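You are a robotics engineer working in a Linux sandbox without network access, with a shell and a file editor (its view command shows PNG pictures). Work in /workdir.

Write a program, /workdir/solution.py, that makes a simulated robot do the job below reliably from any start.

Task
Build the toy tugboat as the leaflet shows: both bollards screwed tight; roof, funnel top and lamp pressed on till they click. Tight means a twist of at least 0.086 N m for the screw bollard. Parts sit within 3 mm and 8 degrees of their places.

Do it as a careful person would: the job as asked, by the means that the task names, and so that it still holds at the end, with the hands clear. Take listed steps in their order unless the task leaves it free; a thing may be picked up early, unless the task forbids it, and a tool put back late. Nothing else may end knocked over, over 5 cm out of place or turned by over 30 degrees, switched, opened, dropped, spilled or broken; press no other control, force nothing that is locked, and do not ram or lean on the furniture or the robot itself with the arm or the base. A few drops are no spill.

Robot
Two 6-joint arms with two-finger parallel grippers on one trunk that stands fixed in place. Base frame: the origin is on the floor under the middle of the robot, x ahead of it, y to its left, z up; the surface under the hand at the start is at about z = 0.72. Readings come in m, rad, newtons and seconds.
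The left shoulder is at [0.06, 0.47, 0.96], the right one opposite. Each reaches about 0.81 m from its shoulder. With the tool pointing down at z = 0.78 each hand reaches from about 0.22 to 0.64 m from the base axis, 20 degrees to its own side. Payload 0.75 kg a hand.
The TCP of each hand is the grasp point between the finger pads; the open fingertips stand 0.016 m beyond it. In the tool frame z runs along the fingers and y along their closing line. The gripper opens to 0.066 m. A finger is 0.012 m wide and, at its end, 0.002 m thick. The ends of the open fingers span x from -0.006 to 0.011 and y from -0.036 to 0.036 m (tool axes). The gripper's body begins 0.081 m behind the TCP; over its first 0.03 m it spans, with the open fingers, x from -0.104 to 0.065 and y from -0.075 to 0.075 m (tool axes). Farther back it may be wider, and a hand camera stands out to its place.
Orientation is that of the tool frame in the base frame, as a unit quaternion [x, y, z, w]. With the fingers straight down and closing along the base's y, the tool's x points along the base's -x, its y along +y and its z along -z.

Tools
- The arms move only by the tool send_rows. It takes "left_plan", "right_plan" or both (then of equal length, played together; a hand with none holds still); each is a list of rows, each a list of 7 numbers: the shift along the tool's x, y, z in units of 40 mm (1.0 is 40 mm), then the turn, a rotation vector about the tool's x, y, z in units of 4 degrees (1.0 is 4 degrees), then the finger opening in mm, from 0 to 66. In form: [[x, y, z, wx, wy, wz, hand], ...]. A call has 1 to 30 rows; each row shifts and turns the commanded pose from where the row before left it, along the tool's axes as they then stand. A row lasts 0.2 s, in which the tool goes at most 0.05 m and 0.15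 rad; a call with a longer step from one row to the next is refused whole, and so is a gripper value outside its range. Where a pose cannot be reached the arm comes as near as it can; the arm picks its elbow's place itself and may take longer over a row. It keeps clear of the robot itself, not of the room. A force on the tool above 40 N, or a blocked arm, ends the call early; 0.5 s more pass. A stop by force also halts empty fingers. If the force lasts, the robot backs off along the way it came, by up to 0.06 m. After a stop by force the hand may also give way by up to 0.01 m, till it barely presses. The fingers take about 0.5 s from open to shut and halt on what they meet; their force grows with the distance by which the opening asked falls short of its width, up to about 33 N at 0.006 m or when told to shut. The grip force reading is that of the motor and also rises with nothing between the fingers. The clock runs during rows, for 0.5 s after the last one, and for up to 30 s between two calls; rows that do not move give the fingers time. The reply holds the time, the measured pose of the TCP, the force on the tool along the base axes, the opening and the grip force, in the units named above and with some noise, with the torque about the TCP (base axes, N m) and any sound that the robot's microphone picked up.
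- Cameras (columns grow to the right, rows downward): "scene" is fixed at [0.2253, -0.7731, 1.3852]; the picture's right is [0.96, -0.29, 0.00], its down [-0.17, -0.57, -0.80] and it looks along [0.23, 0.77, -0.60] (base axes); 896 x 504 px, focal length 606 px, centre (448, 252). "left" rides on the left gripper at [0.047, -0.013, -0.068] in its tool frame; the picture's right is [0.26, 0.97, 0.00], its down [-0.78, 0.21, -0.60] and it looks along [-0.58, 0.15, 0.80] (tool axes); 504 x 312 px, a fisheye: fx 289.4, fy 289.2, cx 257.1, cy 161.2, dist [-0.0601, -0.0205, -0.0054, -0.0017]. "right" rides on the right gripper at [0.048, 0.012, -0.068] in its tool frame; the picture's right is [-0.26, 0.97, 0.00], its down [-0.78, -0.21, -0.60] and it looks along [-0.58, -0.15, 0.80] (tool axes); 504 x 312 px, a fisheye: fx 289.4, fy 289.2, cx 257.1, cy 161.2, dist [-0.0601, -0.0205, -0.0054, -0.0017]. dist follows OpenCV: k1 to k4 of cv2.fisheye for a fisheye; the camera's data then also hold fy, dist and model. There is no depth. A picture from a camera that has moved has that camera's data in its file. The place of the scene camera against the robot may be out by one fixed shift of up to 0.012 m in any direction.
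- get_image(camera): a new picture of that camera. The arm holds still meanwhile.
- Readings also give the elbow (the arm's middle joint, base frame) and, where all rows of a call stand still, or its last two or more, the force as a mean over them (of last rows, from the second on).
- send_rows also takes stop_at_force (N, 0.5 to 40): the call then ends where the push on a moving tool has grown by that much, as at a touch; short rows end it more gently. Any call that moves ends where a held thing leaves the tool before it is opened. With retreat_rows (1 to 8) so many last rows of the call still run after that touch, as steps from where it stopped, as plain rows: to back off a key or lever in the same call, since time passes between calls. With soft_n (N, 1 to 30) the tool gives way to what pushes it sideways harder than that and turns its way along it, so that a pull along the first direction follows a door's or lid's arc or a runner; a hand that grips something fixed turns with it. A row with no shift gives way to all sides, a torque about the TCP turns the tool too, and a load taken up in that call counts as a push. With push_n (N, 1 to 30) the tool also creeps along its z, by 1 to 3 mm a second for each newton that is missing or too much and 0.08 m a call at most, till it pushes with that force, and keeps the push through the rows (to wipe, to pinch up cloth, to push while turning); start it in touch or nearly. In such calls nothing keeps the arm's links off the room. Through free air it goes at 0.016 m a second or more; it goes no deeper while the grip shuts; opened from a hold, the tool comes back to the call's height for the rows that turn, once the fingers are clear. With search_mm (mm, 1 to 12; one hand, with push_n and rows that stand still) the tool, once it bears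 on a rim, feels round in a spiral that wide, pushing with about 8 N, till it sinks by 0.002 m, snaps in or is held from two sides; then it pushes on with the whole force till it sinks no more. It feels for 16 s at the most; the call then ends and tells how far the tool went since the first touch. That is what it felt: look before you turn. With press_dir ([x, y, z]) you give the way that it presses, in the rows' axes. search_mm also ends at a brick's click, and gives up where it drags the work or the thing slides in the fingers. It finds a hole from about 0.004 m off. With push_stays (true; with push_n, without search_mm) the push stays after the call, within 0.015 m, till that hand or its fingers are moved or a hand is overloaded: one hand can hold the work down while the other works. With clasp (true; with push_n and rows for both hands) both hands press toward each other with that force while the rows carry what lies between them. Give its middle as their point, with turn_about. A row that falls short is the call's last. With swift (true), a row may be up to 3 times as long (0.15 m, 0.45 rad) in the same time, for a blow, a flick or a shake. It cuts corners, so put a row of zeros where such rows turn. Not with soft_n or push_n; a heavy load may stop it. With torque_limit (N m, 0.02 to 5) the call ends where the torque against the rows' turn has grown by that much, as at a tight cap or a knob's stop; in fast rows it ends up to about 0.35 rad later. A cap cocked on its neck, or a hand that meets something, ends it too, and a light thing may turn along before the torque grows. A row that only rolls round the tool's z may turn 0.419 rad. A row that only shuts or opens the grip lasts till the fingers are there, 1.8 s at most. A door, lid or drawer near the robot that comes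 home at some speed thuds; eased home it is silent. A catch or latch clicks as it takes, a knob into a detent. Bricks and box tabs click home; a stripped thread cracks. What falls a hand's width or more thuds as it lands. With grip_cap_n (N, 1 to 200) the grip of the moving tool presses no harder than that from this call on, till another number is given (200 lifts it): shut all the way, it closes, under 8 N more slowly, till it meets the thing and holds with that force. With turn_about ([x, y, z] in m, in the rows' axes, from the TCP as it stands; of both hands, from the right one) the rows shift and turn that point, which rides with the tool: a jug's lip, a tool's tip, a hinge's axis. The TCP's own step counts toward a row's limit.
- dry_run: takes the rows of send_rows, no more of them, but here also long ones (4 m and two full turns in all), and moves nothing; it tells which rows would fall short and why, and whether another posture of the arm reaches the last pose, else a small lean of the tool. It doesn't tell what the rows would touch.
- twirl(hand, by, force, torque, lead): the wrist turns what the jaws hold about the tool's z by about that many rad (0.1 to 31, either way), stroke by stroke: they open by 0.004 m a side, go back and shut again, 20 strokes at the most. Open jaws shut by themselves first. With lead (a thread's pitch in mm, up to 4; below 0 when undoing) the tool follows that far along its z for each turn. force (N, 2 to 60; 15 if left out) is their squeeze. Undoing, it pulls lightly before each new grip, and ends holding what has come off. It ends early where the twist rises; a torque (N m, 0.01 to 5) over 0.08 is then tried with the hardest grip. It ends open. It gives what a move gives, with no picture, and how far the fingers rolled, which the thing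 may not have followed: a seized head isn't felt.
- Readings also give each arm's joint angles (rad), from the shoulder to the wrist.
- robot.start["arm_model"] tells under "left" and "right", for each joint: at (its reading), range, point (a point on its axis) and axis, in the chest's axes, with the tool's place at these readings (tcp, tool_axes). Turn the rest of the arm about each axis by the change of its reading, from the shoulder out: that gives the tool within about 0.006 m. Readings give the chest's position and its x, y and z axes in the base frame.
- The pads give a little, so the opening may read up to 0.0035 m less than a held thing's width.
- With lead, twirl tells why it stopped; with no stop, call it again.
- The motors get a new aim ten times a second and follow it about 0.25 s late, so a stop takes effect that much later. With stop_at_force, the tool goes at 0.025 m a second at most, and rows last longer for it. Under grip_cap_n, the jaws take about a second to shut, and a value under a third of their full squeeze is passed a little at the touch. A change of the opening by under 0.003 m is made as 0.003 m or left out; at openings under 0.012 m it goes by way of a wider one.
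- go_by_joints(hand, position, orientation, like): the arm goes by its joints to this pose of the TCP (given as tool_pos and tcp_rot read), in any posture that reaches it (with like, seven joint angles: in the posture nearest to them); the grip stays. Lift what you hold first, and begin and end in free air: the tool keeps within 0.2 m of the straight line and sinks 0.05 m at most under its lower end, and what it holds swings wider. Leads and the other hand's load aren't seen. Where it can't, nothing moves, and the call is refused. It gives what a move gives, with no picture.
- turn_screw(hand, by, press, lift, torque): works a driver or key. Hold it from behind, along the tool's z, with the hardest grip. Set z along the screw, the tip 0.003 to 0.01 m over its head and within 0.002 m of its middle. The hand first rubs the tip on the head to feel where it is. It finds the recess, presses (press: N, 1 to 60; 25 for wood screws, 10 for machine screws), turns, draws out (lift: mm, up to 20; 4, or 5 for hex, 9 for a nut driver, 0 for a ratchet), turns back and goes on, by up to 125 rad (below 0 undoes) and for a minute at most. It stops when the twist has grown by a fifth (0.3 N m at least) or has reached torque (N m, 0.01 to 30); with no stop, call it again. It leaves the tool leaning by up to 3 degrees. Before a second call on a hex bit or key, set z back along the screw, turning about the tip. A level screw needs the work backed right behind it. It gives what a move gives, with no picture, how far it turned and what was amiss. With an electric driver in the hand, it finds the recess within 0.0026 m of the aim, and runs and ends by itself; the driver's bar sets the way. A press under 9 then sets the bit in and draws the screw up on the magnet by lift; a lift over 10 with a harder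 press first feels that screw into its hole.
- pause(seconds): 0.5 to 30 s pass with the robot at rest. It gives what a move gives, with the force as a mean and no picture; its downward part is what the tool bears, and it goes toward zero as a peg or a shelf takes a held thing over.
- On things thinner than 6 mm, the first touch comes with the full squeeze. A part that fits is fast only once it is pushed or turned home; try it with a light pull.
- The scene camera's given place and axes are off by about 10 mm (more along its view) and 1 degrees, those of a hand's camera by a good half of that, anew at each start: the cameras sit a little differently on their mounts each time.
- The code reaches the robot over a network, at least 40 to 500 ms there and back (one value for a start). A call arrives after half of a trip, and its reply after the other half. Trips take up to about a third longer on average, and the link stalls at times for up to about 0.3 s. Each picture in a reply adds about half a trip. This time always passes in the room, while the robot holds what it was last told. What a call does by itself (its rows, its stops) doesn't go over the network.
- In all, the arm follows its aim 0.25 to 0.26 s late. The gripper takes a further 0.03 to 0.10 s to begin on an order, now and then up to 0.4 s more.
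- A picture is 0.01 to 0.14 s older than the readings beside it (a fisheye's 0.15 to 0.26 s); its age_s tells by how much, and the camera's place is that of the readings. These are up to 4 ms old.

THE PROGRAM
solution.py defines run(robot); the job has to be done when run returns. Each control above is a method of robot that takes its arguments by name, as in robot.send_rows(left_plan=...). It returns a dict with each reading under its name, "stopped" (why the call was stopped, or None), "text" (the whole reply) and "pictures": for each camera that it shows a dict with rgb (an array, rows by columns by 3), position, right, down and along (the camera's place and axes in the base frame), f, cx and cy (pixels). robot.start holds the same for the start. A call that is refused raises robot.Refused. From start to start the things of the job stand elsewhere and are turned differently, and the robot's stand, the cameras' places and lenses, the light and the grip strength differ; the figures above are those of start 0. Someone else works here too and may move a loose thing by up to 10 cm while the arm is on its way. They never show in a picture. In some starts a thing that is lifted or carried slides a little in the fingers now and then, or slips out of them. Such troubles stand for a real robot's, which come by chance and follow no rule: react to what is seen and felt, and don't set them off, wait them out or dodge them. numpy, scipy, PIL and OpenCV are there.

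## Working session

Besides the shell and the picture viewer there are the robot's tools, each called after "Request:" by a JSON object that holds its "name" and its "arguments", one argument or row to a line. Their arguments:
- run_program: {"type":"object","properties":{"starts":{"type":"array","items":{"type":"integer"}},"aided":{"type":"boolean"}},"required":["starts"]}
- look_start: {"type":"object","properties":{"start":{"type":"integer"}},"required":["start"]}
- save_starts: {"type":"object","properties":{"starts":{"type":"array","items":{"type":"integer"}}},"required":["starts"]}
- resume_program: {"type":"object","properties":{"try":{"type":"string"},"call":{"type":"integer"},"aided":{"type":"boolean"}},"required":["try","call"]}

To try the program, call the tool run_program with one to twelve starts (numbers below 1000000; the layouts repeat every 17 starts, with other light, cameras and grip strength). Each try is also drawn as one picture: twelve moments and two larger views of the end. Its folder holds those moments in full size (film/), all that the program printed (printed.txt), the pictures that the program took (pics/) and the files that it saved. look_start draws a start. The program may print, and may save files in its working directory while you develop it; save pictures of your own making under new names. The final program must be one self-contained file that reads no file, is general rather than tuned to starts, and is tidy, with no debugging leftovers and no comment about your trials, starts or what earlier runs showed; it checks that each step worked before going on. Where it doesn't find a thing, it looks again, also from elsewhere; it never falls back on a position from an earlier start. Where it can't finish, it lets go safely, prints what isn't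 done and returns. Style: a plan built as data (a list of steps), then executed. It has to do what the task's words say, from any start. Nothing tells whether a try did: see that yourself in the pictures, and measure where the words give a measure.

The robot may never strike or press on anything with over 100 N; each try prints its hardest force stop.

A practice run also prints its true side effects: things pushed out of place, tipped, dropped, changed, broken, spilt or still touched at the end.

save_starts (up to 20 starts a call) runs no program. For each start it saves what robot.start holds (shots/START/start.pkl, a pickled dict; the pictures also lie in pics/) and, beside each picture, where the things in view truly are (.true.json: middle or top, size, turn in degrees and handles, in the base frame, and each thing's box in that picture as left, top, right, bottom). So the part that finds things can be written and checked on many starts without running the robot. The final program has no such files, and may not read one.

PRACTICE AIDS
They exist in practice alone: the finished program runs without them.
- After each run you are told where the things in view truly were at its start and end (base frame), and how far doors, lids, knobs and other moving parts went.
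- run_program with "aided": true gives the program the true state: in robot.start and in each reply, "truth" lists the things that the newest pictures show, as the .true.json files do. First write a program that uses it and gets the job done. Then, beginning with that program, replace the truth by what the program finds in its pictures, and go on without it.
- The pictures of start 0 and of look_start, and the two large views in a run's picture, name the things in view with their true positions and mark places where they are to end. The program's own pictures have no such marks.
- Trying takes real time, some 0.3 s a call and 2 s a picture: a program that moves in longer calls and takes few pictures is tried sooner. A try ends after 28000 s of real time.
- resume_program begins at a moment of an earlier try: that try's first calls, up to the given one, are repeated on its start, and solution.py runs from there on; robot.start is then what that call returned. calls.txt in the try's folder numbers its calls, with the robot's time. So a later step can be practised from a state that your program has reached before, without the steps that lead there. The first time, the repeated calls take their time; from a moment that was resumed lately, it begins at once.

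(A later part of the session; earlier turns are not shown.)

View /workdir/v/s0.png

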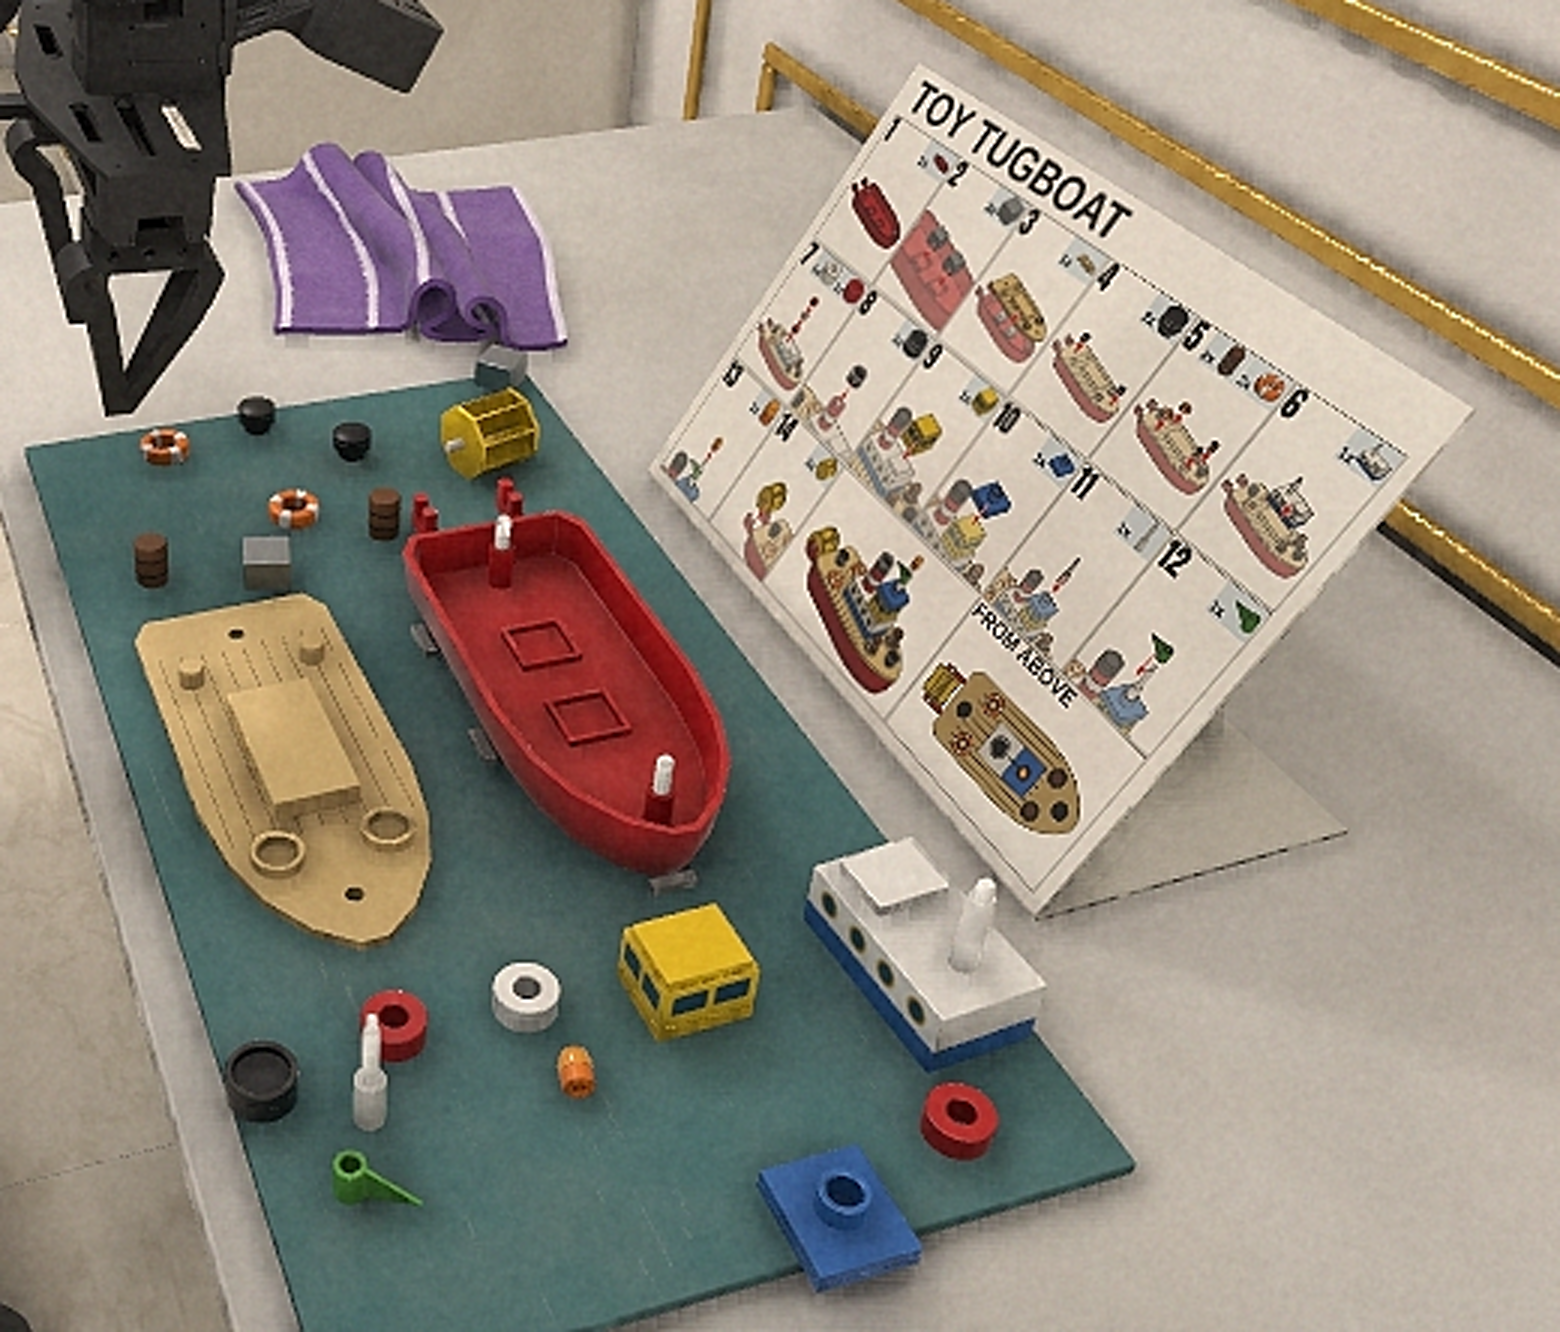

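View /workdir/v/m0.png

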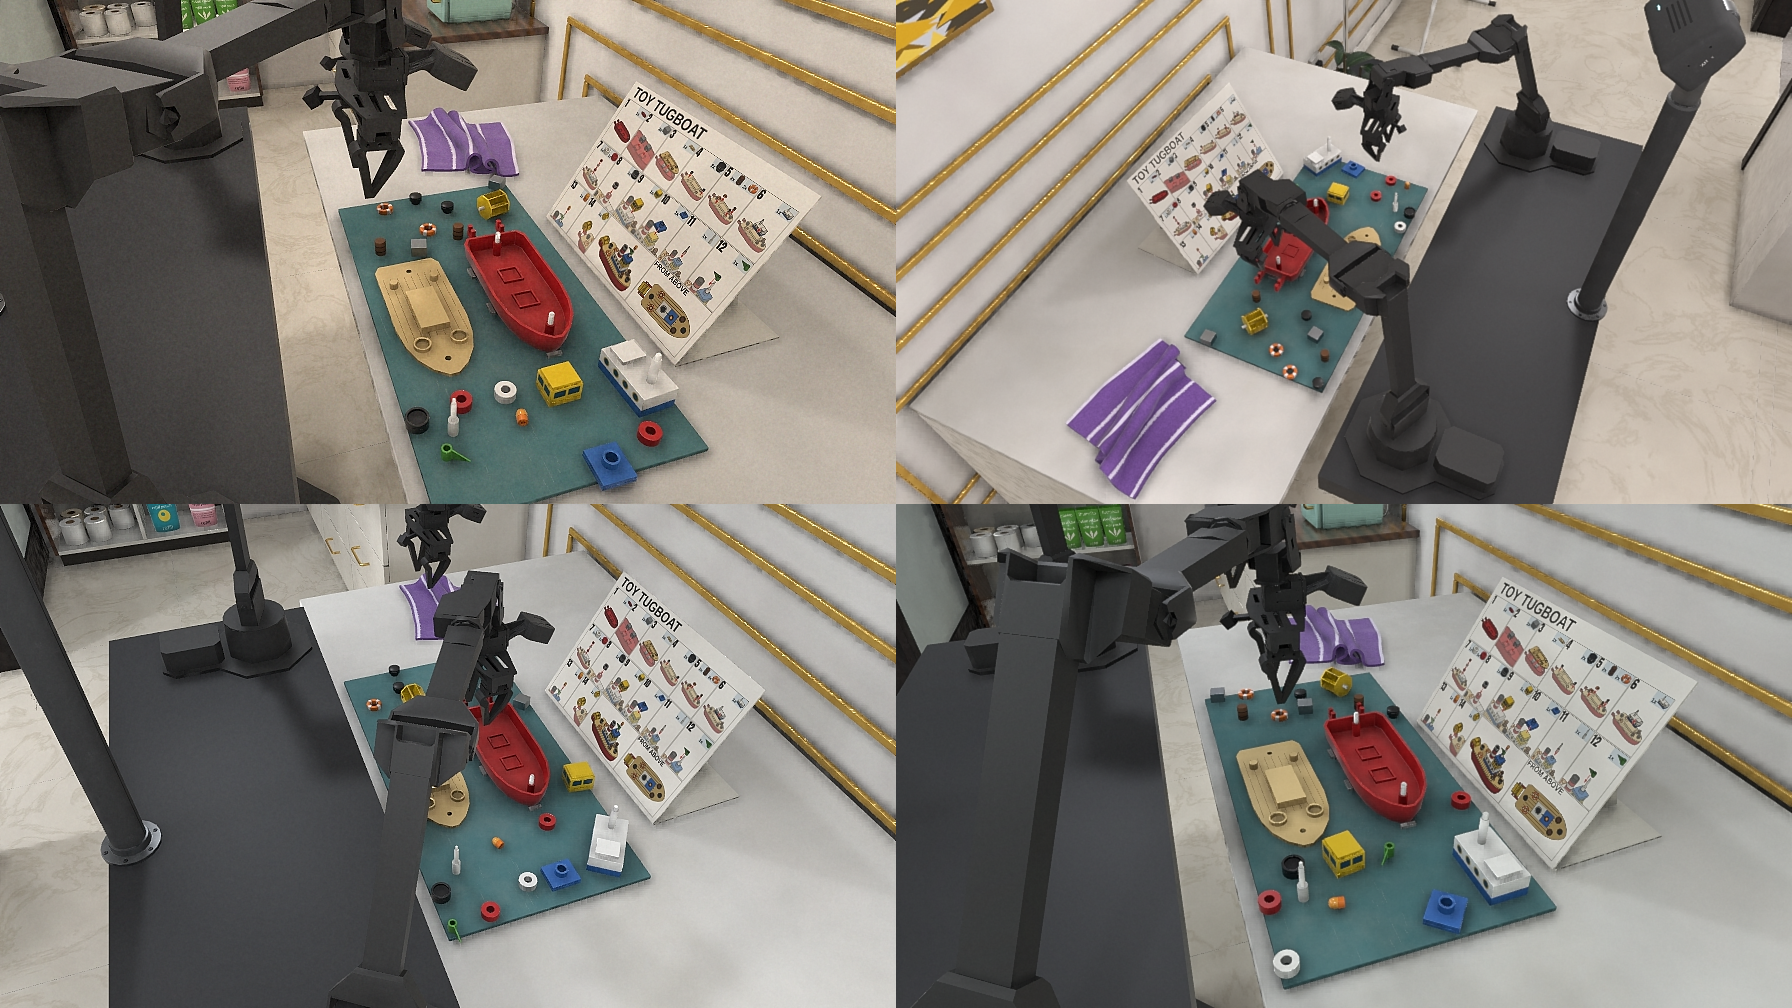

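View /workdir/v/m4.png

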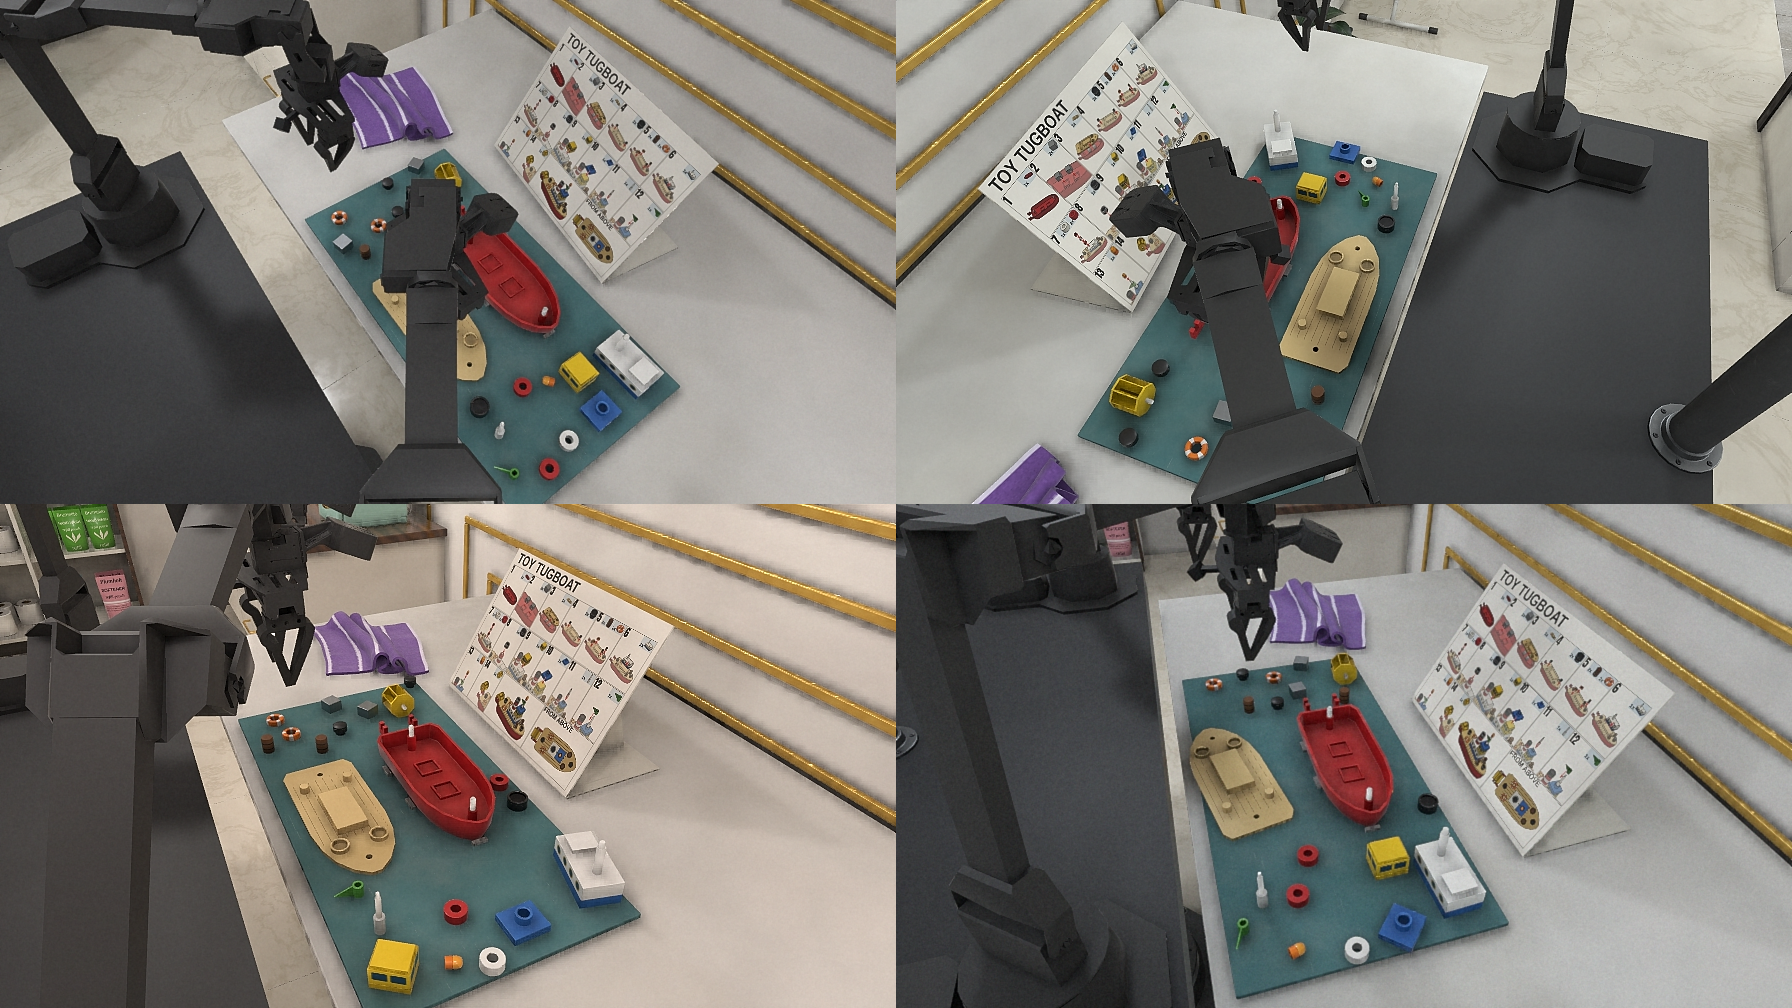

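View /workdir/v/m8.png

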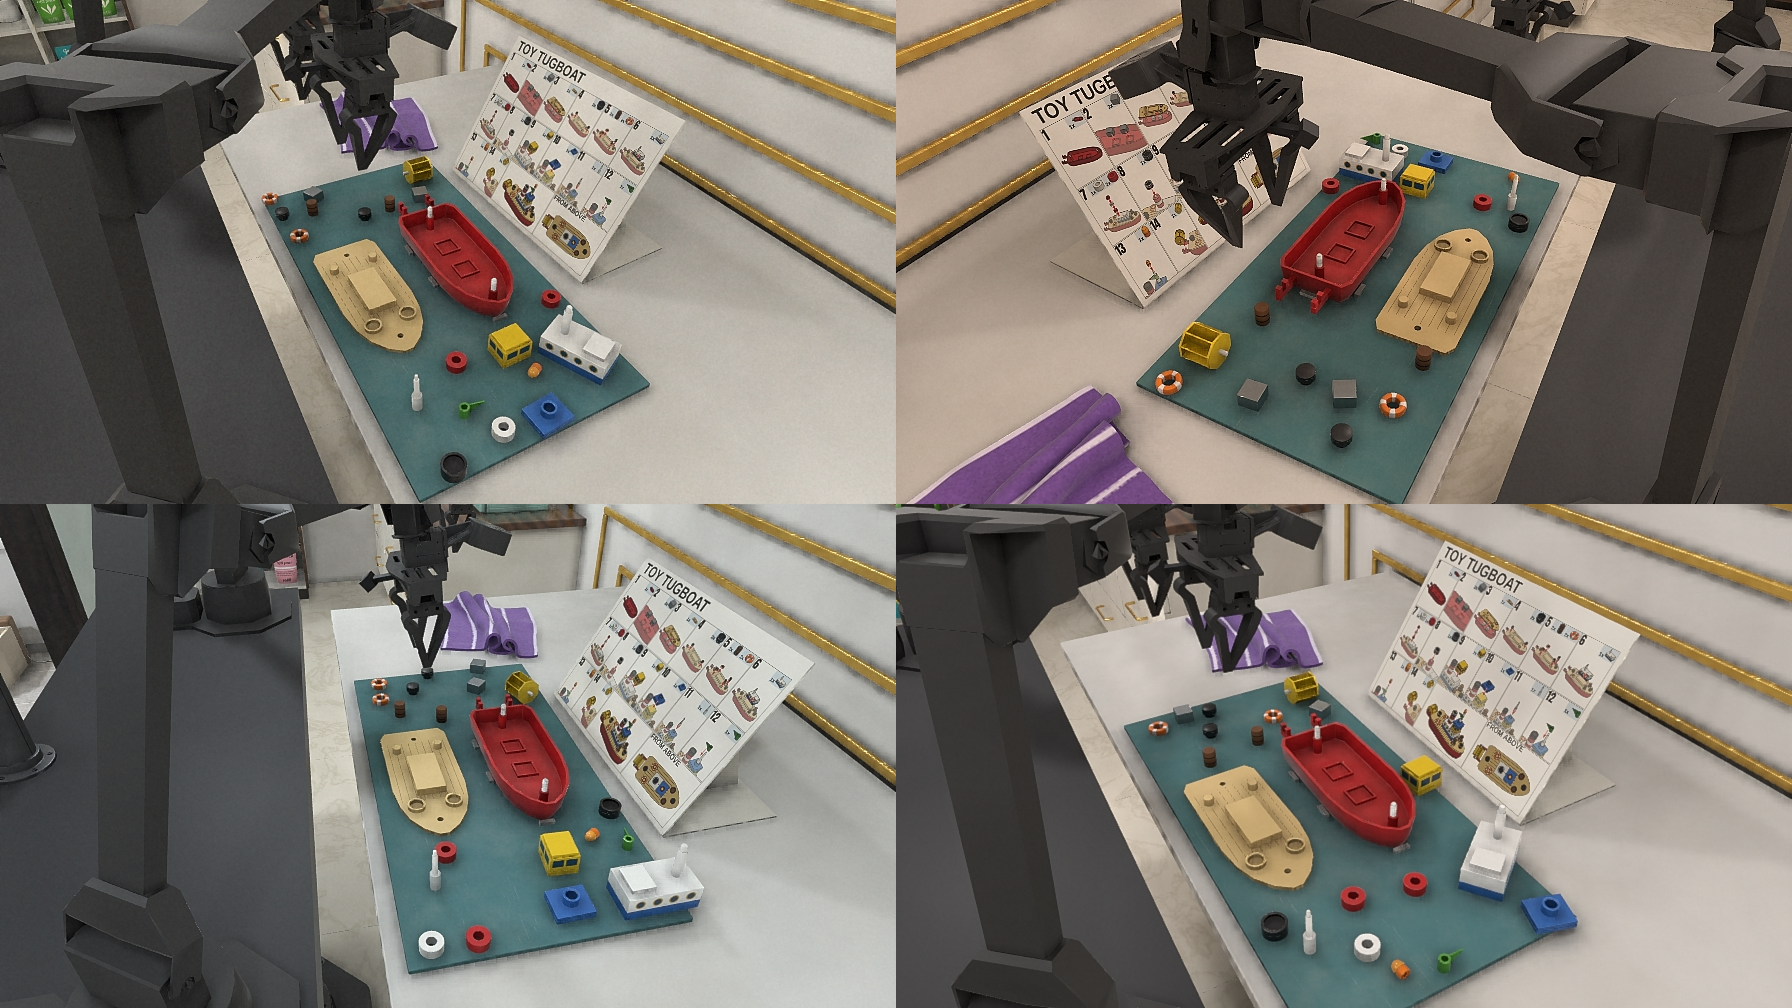

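```bash
cd /workdir; python3 -c "
import json,pickle,collections,numpy as np
D=collections.defaultdict(list)
for s in range(17):
    seen={}
    for c in ['scene','left','right']:
        for t in json.load(open(f'shots/{s}/pics/000_{c}.true.json'))['things']:
            seen[(t['name'],tuple(t['centre']))]=t
    d=pickle.load(open(f'shots/{s}/start.pkl','rb'))
    p=d['pictures']['scene']
    print(s,len(seen),p['position'],p['f'],d['left_tool_pos'],d['right_tool_pos'],d['chest position'],d['arm_model']['left']['point'][1],d['pictures']['left']['f'],d['pictures']['right']['f'])
    for t in seen.values(): D[t['name']].append((s,t))
for n,l in D.items():
    c=np.array([t['centre'] for s,t in l])
    print(n,len(l),c.min(0),c.max(0),l[0][1]['size'],set(t['tilt'] for s,t in l), [k for k in l[0][1] if k not in ('name','centre','size','yaw','tilt','foot_top_z','box')])
for n in ['toy tug deck','toy tug cabin','wheelhouse','paddle wheel']:
    print(n,[(s,t['centre'],t['yaw']) for s,t in D[n]])
"
```

```text
0 16 [ 0.2253 -0.7731  1.3852] 606.2 [0.3698, 0.1932, 0.9773] [0.3159, -0.1587, 1.0527] [0.0001, 0.0001, 0.96] [0.06, 0.47, 0.0] 289.4 289.4
1 16 [-0.0638  1.0489  2.0982] 692.4 [0.435, 0.2922, 1.0212] [0.3395, -0.0939, 1.0286] [-0.0001, -0.0, 0.9598] [0.06, 0.47, 0.0] 289.4 289.4
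2 16 [ 0.0162 -0.8155  1.6564] 692.4 [0.3953, 0.3678, 0.9996] [0.3502, -0.0263, 0.9824] [0.0001, -0.0001, 0.9599] [0.06, 0.47, 0.0] 289.4 289.4
3 16 [ 0.206  -0.7131  1.3223] 597.0 [0.3386, 0.2449, 1.0248] [0.3488, -0.0386, 0.9662] [0.0001, 0.0001, 0.9598] [0.06, 0.47, 0.0] 289.4 289.4
4 16 [ 0.1631 -0.3367  1.5939] 520.5 [0.3475, 0.2319, 1.0398] [0.3488, -0.047, 0.9918] [-0.0001, -0.0001, 0.96] [0.06, 0.47, 0.0] 289.4 289.4
5 16 [0.119  0.399  1.5669] 595.3 [0.3389, 0.0995, 1.0203] [0.4521, -0.388, 1.0359] [0.0001, -0.0001, 0.9598] [0.06, 0.47, 0.0] 289.4 289.4
6 16 [ 0.165  -0.6475  1.3225] 631.5 [0.3705, 0.3352, 1.0051] [0.2872, -0.0025, 1.0361] [0.0001, 0.0, 0.9601] [0.06, 0.47, 0.0] 289.4 289.4
7 16 [ 0.228  -0.7948  1.3802] 581.5 [0.2776, 0.0809, 1.05] [0.3169, -0.1558, 1.0231] [0.0001, -0.0, 0.96] [0.06, 0.47, 0.0] 289.4 289.4
8 16 [ 0.1263 -0.7273  1.3761] 581.6 [0.3316, 0.1211, 1.0203] [0.3124, -0.1647, 1.0674] [0.0, -0.0001, 0.9599] [0.06, 0.47, 0.0] 289.4 289.4
9 16 [0.144  0.7586 1.3799] 692.4 [0.4474, 0.3663, 1.0395] [0.3395, -0.0931, 1.0201] [-0.0001, 0.0, 0.9599] [0.06, 0.47, 0.0] 289.4 289.4
10 16 [ 0.23   -0.7638  1.3301] 610.8 [0.4797, 0.3498, 0.9955] [0.3355, -0.1079, 1.0124] [0.0, -0.0002, 0.9601] [0.06, 0.47, 0.0] 289.4 289.4
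11 16 [ 0.0952 -0.8147  1.3797] 692.4 [0.3264, 0.136, 0.9881] [0.3162, -0.1577, 1.0399] [0.0001, -0.0001, 0.96] [0.06, 0.47, 0.0] 289.4 289.4
12 16 [ 0.1668 -0.5814  1.5012] 569.2 [0.3942, 0.2866, 0.9983] [0.2823, -0.0608, 1.0699] [-0.0001, -0.0001, 0.96] [0.06, 0.47, 0.0] 289.4 289.4
13 16 [0.1756 0.601  1.5794] 594.3 [0.3924, 0.3542, 1.0173] [0.2857, -0.027, 0.944] [-0.0001, 0.0001, 0.96] [0.06, 0.47, 0.0] 289.4 289.4
14 16 [0.0476 0.8448 2.1572] 692.4 [0.3347, 0.1119, 0.9807] [0.3726, -0.1877, 0.9839] [-0.0, -0.0001, 0.96] [0.06, 0.47, 0.0] 289.4 289.4
15 16 [0.0956 0.6485 1.9089] 692.4 [0.4015, 0.2177, 0.9657] [0.3348, -0.1124, 1.019] [0.0, 0.0, 0.9599] [0.06, 0.47, 0.0] 289.4 289.4
16 16 [ 0.2279 -0.6523  1.3621] 585.8 [0.3409, 0.2429, 1.0366] [0.2812, -0.0671, 1.0694] [0.0, -0.0001, 0.9601] [0.06, 0.47, 0.0] 289.4 289.4
ballast weight 34 [ 0.297 -0.019  0.738] [0.657 0.4   0.738] [0.028, 0.028, 0.02] {0} []
toy tug deck 17 [ 0.275 -0.115  0.737] [0.405 0.085 0.737] [0.27, 0.116, 0.019] {0} []
toy tug cabin 17 [ 0.494 -0.407  0.771] [ 0.66  -0.177  0.771] [0.1, 0.056, 0.087] {0} []
wheelhouse 17 [ 0.316 -0.326  0.746] [ 0.616 -0.022  0.746] [0.042, 0.048, 0.036] {0} []
red funnel ring 34 [ 0.233 -0.373  0.735] [0.615 0.049 0.735] [0.03, 0.03, 0.014] {0} []
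white funnel ring 17 [ 0.28  -0.446  0.735] [ 0.556 -0.132  0.735] [0.03, 0.03, 0.014] {0} []
toy mast 17 [ 0.275 -0.342  0.761] [ 0.375 -0.142  0.761] [0.014, 0.014, 0.066] {0} []
pennant 17 [ 0.232 -0.438  0.737] [ 0.623 -0.073  0.737] [0.039, 0.014, 0.018] {0} []
life ring 34 [0.261 0.127 0.733] [0.589 0.426 0.733] [0.032, 0.032, 0.011] {0} []
toy barrel 34 [0.27  0.057 0.742] [0.565 0.333 0.742] [0.02, 0.02, 0.028] {0} []
paddle wheel 17 [0.342 0.158 0.751] [0.625 0.337 0.751] [0.046, 0.066, 0.046] {0} []
screw bollard 17 [0.285 0.195 0.738] [0.611 0.426 0.738] [0.026, 0.026, 0.02] {0} []
toy tug deck [(0, [0.405, -0.065, 0.737], -89.0), (1, [0.355, 0.035, 0.737], -89.0), (2, [0.305, 0.085, 0.737], -89.0), (3, [0.355, 0.035, 0.737], -89.0), (4, [0.405, 0.035, 0.737], -89.0), (5, [0.305, -0.115, 0.737], -89.0), (6, [0.355, 0.085, 0.737], -89.0), (7, [0.275, -0.079, 0.737], 101.0), (8, [0.355, -0.065, 0.737], -89.0), (9, [0.355, 0.035, 0.737], -89.0), (10, [0.355, -0.015, 0.737], -89.0), (11, [0.355, -0.115, 0.737], -89.0), (12, [0.405, -0.015, 0.737], -89.0), (13, [0.305, 0.035, 0.737], -89.0), (14, [0.405, -0.065, 0.737], -89.0), (15, [0.305, -0.015, 0.737], -89.0), (16, [0.355, 0.035, 0.737], -89.0)]
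toy tug cabin [(0, [0.643, -0.291, 0.771], 94.0), (1, [0.582, -0.277, 0.771], 68.0), (2, [0.534, -0.188, 0.771], -126.0), (3, [0.575, -0.23, 0.771], -88.0), (4, [0.625, -0.23, 0.771], -88.0), (5, [0.538, -0.407, 0.771], 121.0), (6, [0.604, -0.178, 0.771], 75.0), (7, [0.525, -0.38, 0.771], -88.0), (8, [0.569, -0.323, 0.771], -65.0), (9, [0.575, -0.177, 0.771], 2.0), (10, [0.594, -0.317, 0.771], -179.0), (11, [0.589, -0.344, 0.771], -143.0), (12, [0.66, -0.298, 0.771], 9.0), (13, [0.552, -0.291, 0.771], 138.0), (14, [0.625, -0.33, 0.771], -88.0), (15, [0.494, -0.349, 0.771], -120.0), (16, [0.575, -0.23, 0.771], -88.0)]
wheelhouse [(0, [0.535, -0.27, 0.746], -88.0), (1, [0.485, -0.17, 0.746], -88.0), (2, [0.564, -0.022, 0.746], -97.0), (3, [0.395, -0.146, 0.746], -171.0), (4, [0.547, -0.192, 0.746], -1.0), (5, [0.435, -0.32, 0.746], -88.0), (6, [0.316, -0.208, 0.746], 53.0), (7, [0.457, -0.326, 0.746], -90.0), (8, [0.485, -0.27, 0.746], -88.0), (9, [0.485, -0.17, 0.746], -88.0), (10, [0.498, -0.233, 0.746], 177.0), (11, [0.616, -0.15, 0.746], 96.0), (12, [0.377, -0.192, 0.746], 6.0), (13, [0.418, -0.18, 0.746], -27.0), (14, [0.535, -0.27, 0.746], -88.0), (15, [0.447, -0.205, 0.746], 61.0), (16, [0.485, -0.17, 0.746], -88.0)]
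paddle wheel [(0, [0.61, 0.18, 0.751], -76.0), (1, [0.487, 0.299, 0.751], -34.0), (2, [0.342, 0.297, 0.751], 179.0), (3, [0.534, 0.327, 0.751], 25.0), (4, [0.62, 0.292, 0.751], -18.0), (5, [0.525, 0.165, 0.751], -89.0), (6, [0.55, 0.337, 0.751], 1.0), (7, [0.54, 0.158, 0.751], 172.0), (8, [0.575, 0.215, 0.751], -89.0), (9, [0.575, 0.315, 0.751], -89.0), (10, [0.584, 0.201, 0.751], -162.0), (11, [0.575, 0.165, 0.751], -89.0), (12, [0.41, 0.174, 0.751], -176.0), (13, [0.525, 0.315, 0.751], -89.0), (14, [0.625, 0.215, 0.751], -89.0), (15, [0.525, 0.265, 0.751], -89.0), (16, [0.582, 0.265, 0.751], 27.0)]
```

```bash
cd /workdir; cat > solution.py <<'EOF'
import numpy as np, pickle, os, time, sys
from scipy.spatial.transform import Rotation as Rot
LOG=[]
def keep(tag,r):
    LOG.append((tag,r)); 
    print(tag, r.get('clock'), r.get('stopped'), list(r.get('pictures',{}).keys()))
    return r
def pose(r,h): return np.array(r[h+'_tool_pos']),Rot.from_quat(r[h+'_tcp_rot']).as_matrix()
DOWN=np.diag([-1.,1,-1])
def rows_to(p0,R0,p1,R1,g):
    rv=Rot.from_matrix(R0.T@R1).as_rotvec()
    n=int(max(1,np.ceil(np.linalg.norm(p1-p0)/0.03),np.ceil(np.linalg.norm(rv)/0.12)))
    rows=[];R=R0
    for i in range(n):
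        rows.append(list(R.T@(p1-p0)/n/0.04)+list(np.degrees(rv/n)/4)+[g])
        R=R@Rot.from_rotvec(rv/n).as_matrix()
    return [[float(x) for x in r] for r in rows]
def run(robot):
    print(os.getcwd(),os.listdir('.'),sys.version, os.cpu_count(), [m for m in dir(robot) if not m.startswith('_')])
    r=robot.start
    cmd={h:pose(r,h) for h in('left','right')}
    def go(h,p,R,g=66):
        p=np.array(p,float)
        t=time.time()
        r=robot.send_rows(**{h+'_plan':rows_to(*cmd[h],p,R,g)})
        cmd[h]=(p,R)
        keep('go',r)
        pm,Rm=pose(r,h)
        print('  real %.2f'%(time.time()-t),'err mm',np.round((pm-p)*1000,1),'deg',np.round(np.degrees(Rot.from_matrix(Rm@R.T).as_rotvec()),2),r[h+'_force'])
        return r
    def pic(c):
        t=time.time()
        r=keep('pic '+c,robot.get_image(camera=c)); print('  real %.2f'%(time.time()-t)); return r
    r=go('right',[0.40,-0.1,1.0],DOWN); print(r['text'])
    r=pic('right'); print(r['text'])
    for k in range(3): go('right',[0.40,-0.1,1.0],DOWN)
    go('left',[0.35,0.35,1.0],DOWN)
    Ry=lambda a:Rot.from_euler('y',a,degrees=True).as_matrix()
    go('right',[0.52,-0.12,0.98],Ry(-15)@DOWN); pic('right')
    go('right',[0.62,-0.12,0.97],Ry(-25)@DOWN); pic('right')
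    go('right',[0.60,-0.12,0.88],Ry(-25)@DOWN); pic('right')
    go('right',[0.58,-0.02,0.88],Ry(-25)@DOWN); pic('right')
    go('right',[0.60,-0.02,0.95],Ry(-25)@DOWN); pic('right')
    go('right',[0.40,-0.25,0.95],DOWN); pic('right')
    go('left',[0.60,0.05,0.95],Ry(-25)@DOWN); pic('left')
    go('left',[0.60,0.05,0.88],Ry(-25)@DOWN); pic('left')
    go('left',[0.45,0.2,0.88],DOWN); pic('left')
    go('left',[0.45,0.2,0.88],DOWN,0); pic('left')
    print(robot.dry_run(left_plan=[[-5,0,0,0,0,0,30]]))
    pickle.dump(LOG,open('log.pkl','wb'))
EOF
```

```text
(no output)
```

Request:
{"name": "run_program", "arguments": {
  "starts": [0],
  "aided": true
}}

```text
start 0: the program ran to its end; ended at 28 s after 27 calls; force stops 0; side effects: none; picture: runs/002_start0/film.png
truly, at the start (base frame, m): ballast weight middle [0.657, 0.278, 0.738], turned -46.0 degrees; ballast weight middle [0.437, 0.101, 0.738], turned 76.0 degrees; toy tug deck middle [0.405, -0.065, 0.737], turned -89.0 degrees; toy tug cabin middle [0.643, -0.291, 0.771], turned 94.0 degrees; wheelhouse middle [0.535, -0.27, 0.746], turned -88.0 degrees; red funnel ring middle [0.399, -0.253, 0.735], turned 101.0 degrees; white funnel ring middle [0.462, -0.255, 0.735], turned 86.0 degrees; red funnel ring middle [0.614, -0.373, 0.735], turned -7.0 degrees; toy mast middle [0.375, -0.292, 0.761], turned -83.0 degrees; pennant middle [0.366, -0.332, 0.737], turned 140.0 degrees; life ring middle [0.408, 0.252, 0.733], turned -85.0 degrees; toy barrel middle [0.519, 0.124, 0.742], turned -102.0 degrees; life ring middle [0.47, 0.157, 0.733], turned 39.0 degrees; toy barrel middle [0.37, 0.118, 0.742], turned -95.0 degrees; paddle wheel middle [0.61, 0.18, 0.751], turned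 -76.0 degrees; screw bollard middle [0.475, 0.266, 0.738], turned 16.0 degrees
truly, at the end (base frame, m): ballast weight middle [0.657, 0.278, 0.738], turned -46.0 degrees; ballast weight middle [0.437, 0.101, 0.738], turned 76.0 degrees; toy tug deck middle [0.405, -0.065, 0.737], turned -89.0 degrees; toy tug cabin middle [0.643, -0.291, 0.771], turned 94.0 degrees; wheelhouse middle [0.535, -0.27, 0.746], turned -88.0 degrees; red funnel ring middle [0.399, -0.253, 0.735], turned 101.0 degrees; white funnel ring middle [0.462, -0.255, 0.735], turned 86.0 degrees; red funnel ring middle [0.614, -0.373, 0.735], turned -7.0 degrees; toy mast middle [0.375, -0.292, 0.761], turned -83.0 degrees; pennant middle [0.366, -0.332, 0.737], turned 140.0 degrees; life ring middle [0.408, 0.252, 0.733], turned -85.0 degrees; toy barrel middle [0.519, 0.124, 0.742], turned -102.0 degrees; life ring middle [0.47, 0.157, 0.733], turned 39.0 degrees; toy barrel middle [0.37, 0.118, 0.742], turned -95.0 degrees; paddle wheel middle [0.61, 0.18, 0.751], turned -76.0 degrees; screw bollard middle [0.475, 0.266, 0.738], turned 16.0 degrees
t the shoulder); short by 0.019 m and 0.0 rad; no clear posture reaches the last pose from here; it does with the tool turned by [0.0, -0.524, 0.0] rad about the base axes)', 'truth': [{'name': 'ballast weight', 'centre': [0.657, 0.278, 0.738], 'size': [0.028, 0.028, 0.02], 'yaw': -46.0, 'tilt': 0, 'foot_top_z': [0.728, 0.748]}, {'name': 'ballast weight', 'centre': [0.437, 0.101, 0.738], 'size': [0.028, 0.028, 0.02], 'yaw': 76.0, 'tilt': 0, 'foot_top_z': [0.728, 0.748]}, {'name': 'toy tug deck', 'centre': [0.405, -0.065, 0.737], 'size': [0.27, 0.116, 0.019], 'yaw': -89.0, 'tilt': 0, 'foot_top_z': [0.728, 0.747]}, {'name': 'toy tug cabin', 'centre':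 [0.643, -0.291, 0.771], 'size': [0.1, 0.056, 0.087], 'yaw': 94.0, 'tilt': 0, 'foot_top_z': [0.728, 0.815]}, {'name': 'wheelhouse', 'centre': [0.535, -0.27, 0.746], 'size': [0.042, 0.048, 0.036], 'yaw': -88.0, 'tilt': 0, 'foot_top_z': [0.728, 0.764]}, {'name': 'red funnel ring', 'centre': [0.399, -0.253, 0.735], 'size': [0.03, 0.03, 0.014], 'yaw': 101.0, 'tilt': 0, 'foot_top_z': [0.728, 0.742]}, {'name': 'white funnel ring', 'centre': [0.462, -0.255, 0.735], 'size': [0.03, 0.03, 0.014], 'yaw': 86.0, 'tilt': 0, 'foot_top_z': [0.728, 0.742]}, {'name': 'red funnel ring', 'centre': [0.614, -0.373, 0.735], 'size': [0.03, 0.03, 0.014], 'yaw': -7.0, 'tilt': 0, 'foot_top_z': [0.728, 0.742]}, {'name': 'toy mast', 'centre': [0.375, -0.292, 0.761], 'size': [0.014, 0.014, 0.066], 'yaw': -83.0, 'tilt': 0, 'foot_top_z': [0.728, 0.794]}, {'name': 'pennant', 'centre': [0.366, -0.332, 0.737], 'size': [0.039, 0.014, 0.018], 'yaw': 140.0, 'tilt': 0, 'foot_top_z': [0.728, 0.746]}, {'name': 'life ring', 'centre': [0.408, 0.252, 0.733], 'size': [0.032, 0.032, 0.011], 'yaw': -85.0, 'tilt': 0, 'foot_top_z': [0.728, 0.739]}, {'name': 'toy barrel', 'centre': [0.519, 0.124, 0.742], 'size': [0.02, 0.02, 0.028], 'yaw': -102.0, 'tilt': 0, 'foot_top_z': [0.728, 0.756]}, {'name': 'life ring', 'centre': [0.47, 0.157, 0.733], 'size': [0.032, 0.032, 0.011], 'yaw': 39.0, 'tilt': 0, 'foot_top_z': [0.728, 0.739]}, {'name': 'toy barrel', 'centre': [0.37, 0.118, 0.742], 'size': [0.02, 0.02, 0.028], 'yaw': -95.0, 'tilt': 0, 'foot_top_z': [0.728, 0.756]}, {'name': 'paddle wheel', 'centre': [0.61, 0.18, 0.751], 'size': [0.046, 0.066, 0.046], 'yaw': -76.0, 'tilt': 0, 'foot_top_z': [0.728, 0.774]}, {'name': 'screw bollard', 'centre': [0.475, 0.266, 0.738], 'size': [0.026, 0.026, 0.02], 'yaw': 16.0, 'tilt': 0, 'foot_top_z':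 [0.728, 0.748]}], 'pictures': {}}
```

```bash
cd /workdir; ls -R runs/002_start0 | head -100; cut -c1-400 runs/002_start0/printed.txt; cat runs/002_start0/calls.txt | cut -c1-200
```

```text
runs/002_start0:
calls.txt
film
film.png
log.pkl
pics
printed.txt
solution.py

runs/002_start0/film:
00_0s.png
01_0s.png
02_6s.png
03_6s.png
04_11s.png
05_11s.png
06_18s.png
07_18s.png
08_23s.png
09_23s.png
10_28s.png
11_28s.png

runs/002_start0/pics:
000_left.json
000_left.png
000_right.json
000_right.png
000_scene.json
000_scene.png
002_right.json
002_right.png
009_right.json
009_right.png
011_right.json
011_right.png
014_right.json
014_right.png
016_right.json
016_right.png
018_right.json
018_right.png
021_right.json
021_right.png
023_left.json
023_left.png
026_left.json
026_left.png
028_left.json
028_left.png
030_left.json
030_left.png
/workdir/runs/002_start0 ['.link', 'solution.py', 'printed.txt', 'pics'] 3.13.15 (main, Aug  5 2026, 12:25:43) [GCC 15.3.0] 2 ['Refused', 'start']
go 1.4 None []
  real 1.05 err mm [-2.7 -0.8  0. ] deg [-0.23  0.11 -0.23] [-3.1, -2.5, -1.4]
clock: 1.4
left_tool_pos: [0.3698, 0.1932, 0.9773]
left_tcp_rot: [0.002, 1.0, 0.008, -0.009]
left_force: [-0.3, 1.0, -1.0]
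left_ft_torque: [-0.01, 0.0, 0.01]
left_opening: 0.0661
left_grip_force: 0.1
left_joint angles: [0.73, 0.23, 0.0, 1.546, 0.0, 1.389, 0.726]
left_elbow: [0.1538, 0.3859, 1.238]
right_tool_pos: [0.3973, -0.1008, 1.0]
right_tcp_rot: [0.002, 1.0, -0.002, -0.001]
right_force: [-3.1, -2.5, -1.4]
right_ft_torque: [0.0, -0.01, -0.05]
right_opening: 0.0661
right_grip_force: 0.1
right_joint angles: [0.831, 0.522, 0.0, 1.019, 0.0, 1.606, 0.833]
right_elbow: [0.1951, -0.3219, 1.191]
right joints allow a turn about the tool's z of: [2.094, -3.84]
chest position: [0.0001, 0.0001, 0.96]
chest axes: [[1.0, 0.0, 0.0], [0.0, 1.0, 0.0], [0.0, 0.0, 1.0]]
pic right None None ['right']
  real 0.82
taken
go 2.6 None []
  real 0.66 err mm [-1.9 -0.4 -0.4] deg [-0.11  0.23 -0.23] [-3.6, -3.7, -1.7]
go 3.4 None []
  real 0.61 err mm [-1.8 -0.3 -0.3] deg [-0.11  0.11 -0.23] [-3.6, -2.3, -1.6]
go 4.3 None []
  real 0.62 err mm [-1.7 -0.3 -0.3] deg [-0.11  0.11 -0.23] [-3.8, -2.8, -1.1]
go 6.2 None []
  real 1.37 err mm [ 2.  -2.9 -1.1] deg [-0.23  0.11  0.34] [2.6, -1.3, 1.2]
go 8.1 None []
  real 1.47 err mm [-1.8  0.9 -0.5] deg [ 0.24  0.64 -0.08] [-2.3, -1.0, 0.1]
pic right None None ['right']
  real 0.72
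go 9.6 None []
  real 0.97 err mm [-36.7   1.4   0.8] deg [ 0.55  4.27 -0.35] [-2.1, -0.9, -0.6]
pic right None None ['right']
  real 0.70
go 11.4 None []
  real 1.14 err mm [-40.2  -2.4  -9.2] deg [-0.53  4.96 -0.24] [4.7, 4.3, -0.4]
pic right None None ['right']
  real 0.87
go 13.2 None []
  real 1.14 err mm [-37.8 -18.6   5.4] deg [ 0.25  3.91 -0.06] [-0.8, -1.7, 0.0]
pic right None None ['right']
  real 0.73
go 14.4 None []
  real 0.62 err mm [-58.  -19.5 -62.4] deg [ 0.05  4.02 -0.22] [-1.7, -1.6, 0.9]
pic right None None ['right']
  real 0.69
go 17.7 None []
  real 2.21 err mm [-54.9 -17.9 -52.5] deg [0.46 3.55 0.11] [1.8, 1.4, -1.0]
pic right None None ['right']
  real 0.80
go 21.4 None []
  real 2.19 err mm [-32.   41.3   5.7] deg [-0.05  3.8   0.22] [-2.1, 1.4, 0.8]
pic left None None ['left']
  real 1.00
go 23.0 None []
  real 1.02 err mm [-36.   41.1  -6.6] deg [0.7  4.61 0.04] [4.7, -4.2, -0.6]
pic left None None ['left']
  real 0.74
go 25.6 None []
  real 1.35 err mm [-35.7  37.2  10.6] deg [0.11 3.32 0.11] [2.1, -2.6, 0.1]
pic left None None ['left']
  real 0.58
go 27.1 None []
  real 0.76 err mm [-37.   38.1  10.4] deg [0.11 3.44 0.11] [1.3, -1.7, -0.2]
pic left None None ['left']
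  real 0.59
{'stopped': None, 'text': 'left hand would fall short: row 1 (row 1: joint 2 at its end (1 is at the shoulder); short by 0.019 m and 0.0 rad; no clear posture reaches the last pose from here; it does with the tool turned by [0.0, -0.524, 0.0] rad about the base axes)', 'left hand would fall short': 'row 1 (row 1: joint 2 at its end (1 is at the shoulder); short by 0.019 m and 0.0 rad; no clear pos
1 1.4 s send_rows
2 1.6 s get_image
3 2.6 s send_rows
4 3.4 s send_rows
5 4.3 s send_rows
6 6.2 s send_rows
7 8.1 s send_rows
8 8.2 s get_image
9 9.6 s send_rows
10 9.8 s get_image
11 11.4 s send_rows
12 11.6 s get_image
13 13.2 s send_rows
14 13.4 s get_image
15 14.4 s send_rows
16 14.6 s get_image
17 17.7 s send_rows
18 17.9 s get_image
19 21.4 s send_rows
20 21.5 s get_image
21 23.0 s send_rows
22 23.2 s get_image
23 25.6 s send_rows
24 25.7 s get_image
25 27.1 s send_rows
26 27.2 s get_image
27 27.5 s dry_run
```

View /workdir/runs/002_start0/film.png

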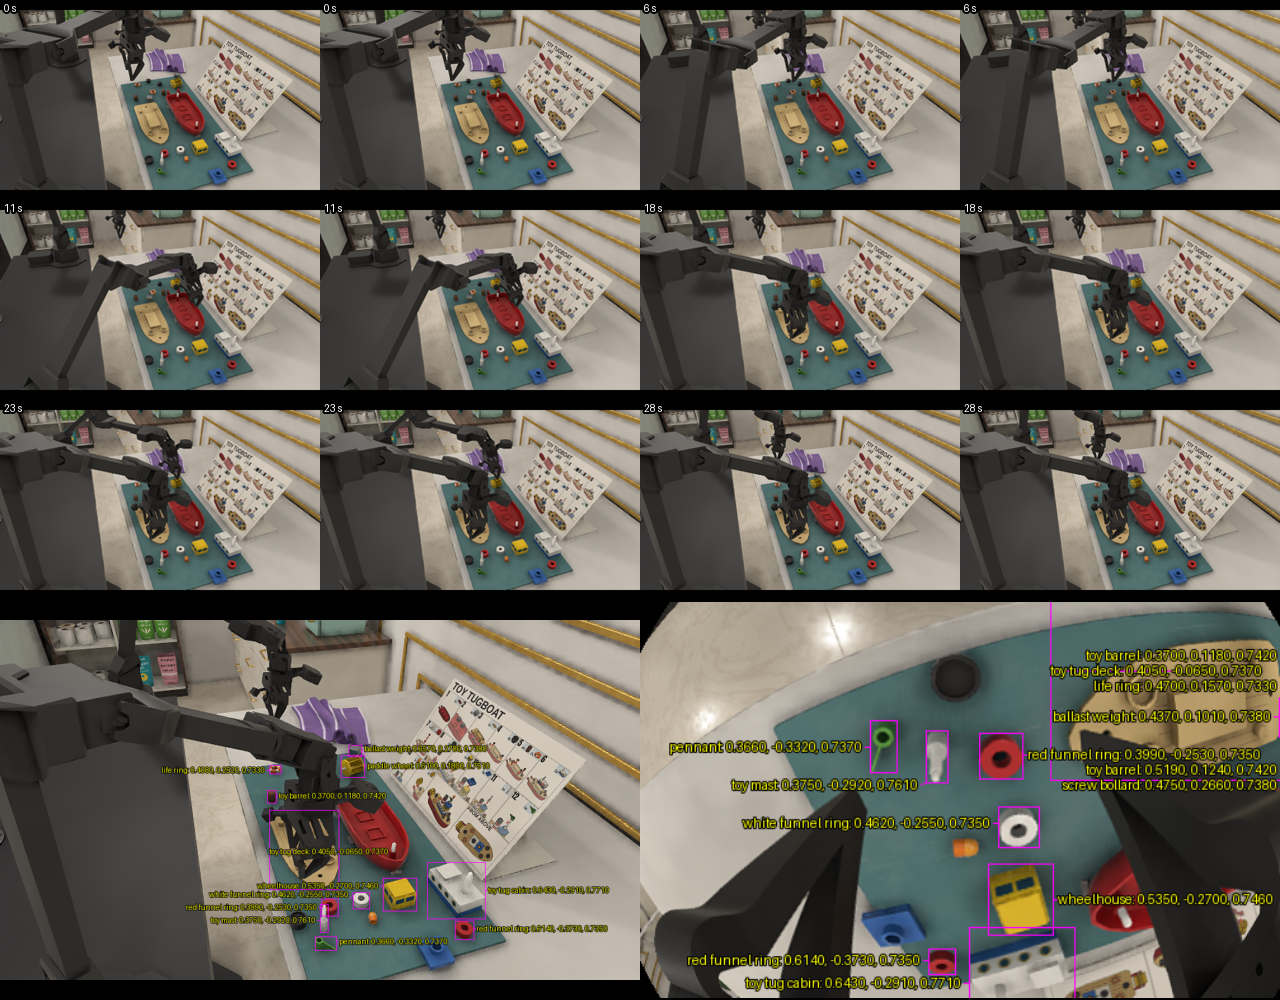

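```bash
cd /workdir; cat > mont.py <<'EOF'
import cv2,numpy as np,sys
def mont(ims,out,cols=2,scale=1.8,rot=False,labels=None):
    L=[]
    for i,im in enumerate(ims):
        if isinstance(im,str): im=cv2.imread(im)
        if rot: im=im[::-1,::-1]
        im=cv2.resize(np.ascontiguousarray(im),None,fx=scale,fy=scale,interpolation=cv2.INTER_CUBIC)
        if labels: cv2.putText(im,str(labels[i]),(4,16),0,0.55,(0,255,255),1,cv2.LINE_AA)
        L.append(im)
    h=max(i.shape[0] for i in L); w=max(i.shape[1] for i in L)
    L=[np.pad(i,((0,h-i.shape[0]),(0,w-i.shape[1]),(0,0))) for i in L]
    while len(L)%cols: L.append(L[0]*0)
    cv2.imwrite(out,np.vstack([np.hstack(L[k:k+cols]) for k in range(0,len(L),cols)]))
if __name__=='__main__':
    import os
    mont(sys.argv[4:],sys.argv[1],int(sys.argv[2]),float(sys.argv[3]),labels=[os.path.basename(p) for p in sys.argv[4:]])
EOF
cd runs/002_start0/pics; python3 ../../../mont.py /workdir/v/a.png 2 1.8 011_right.png 016_right.png 014_right.png 026_left.png 028_left.png 030_left.png
```

```text
(no output)
```

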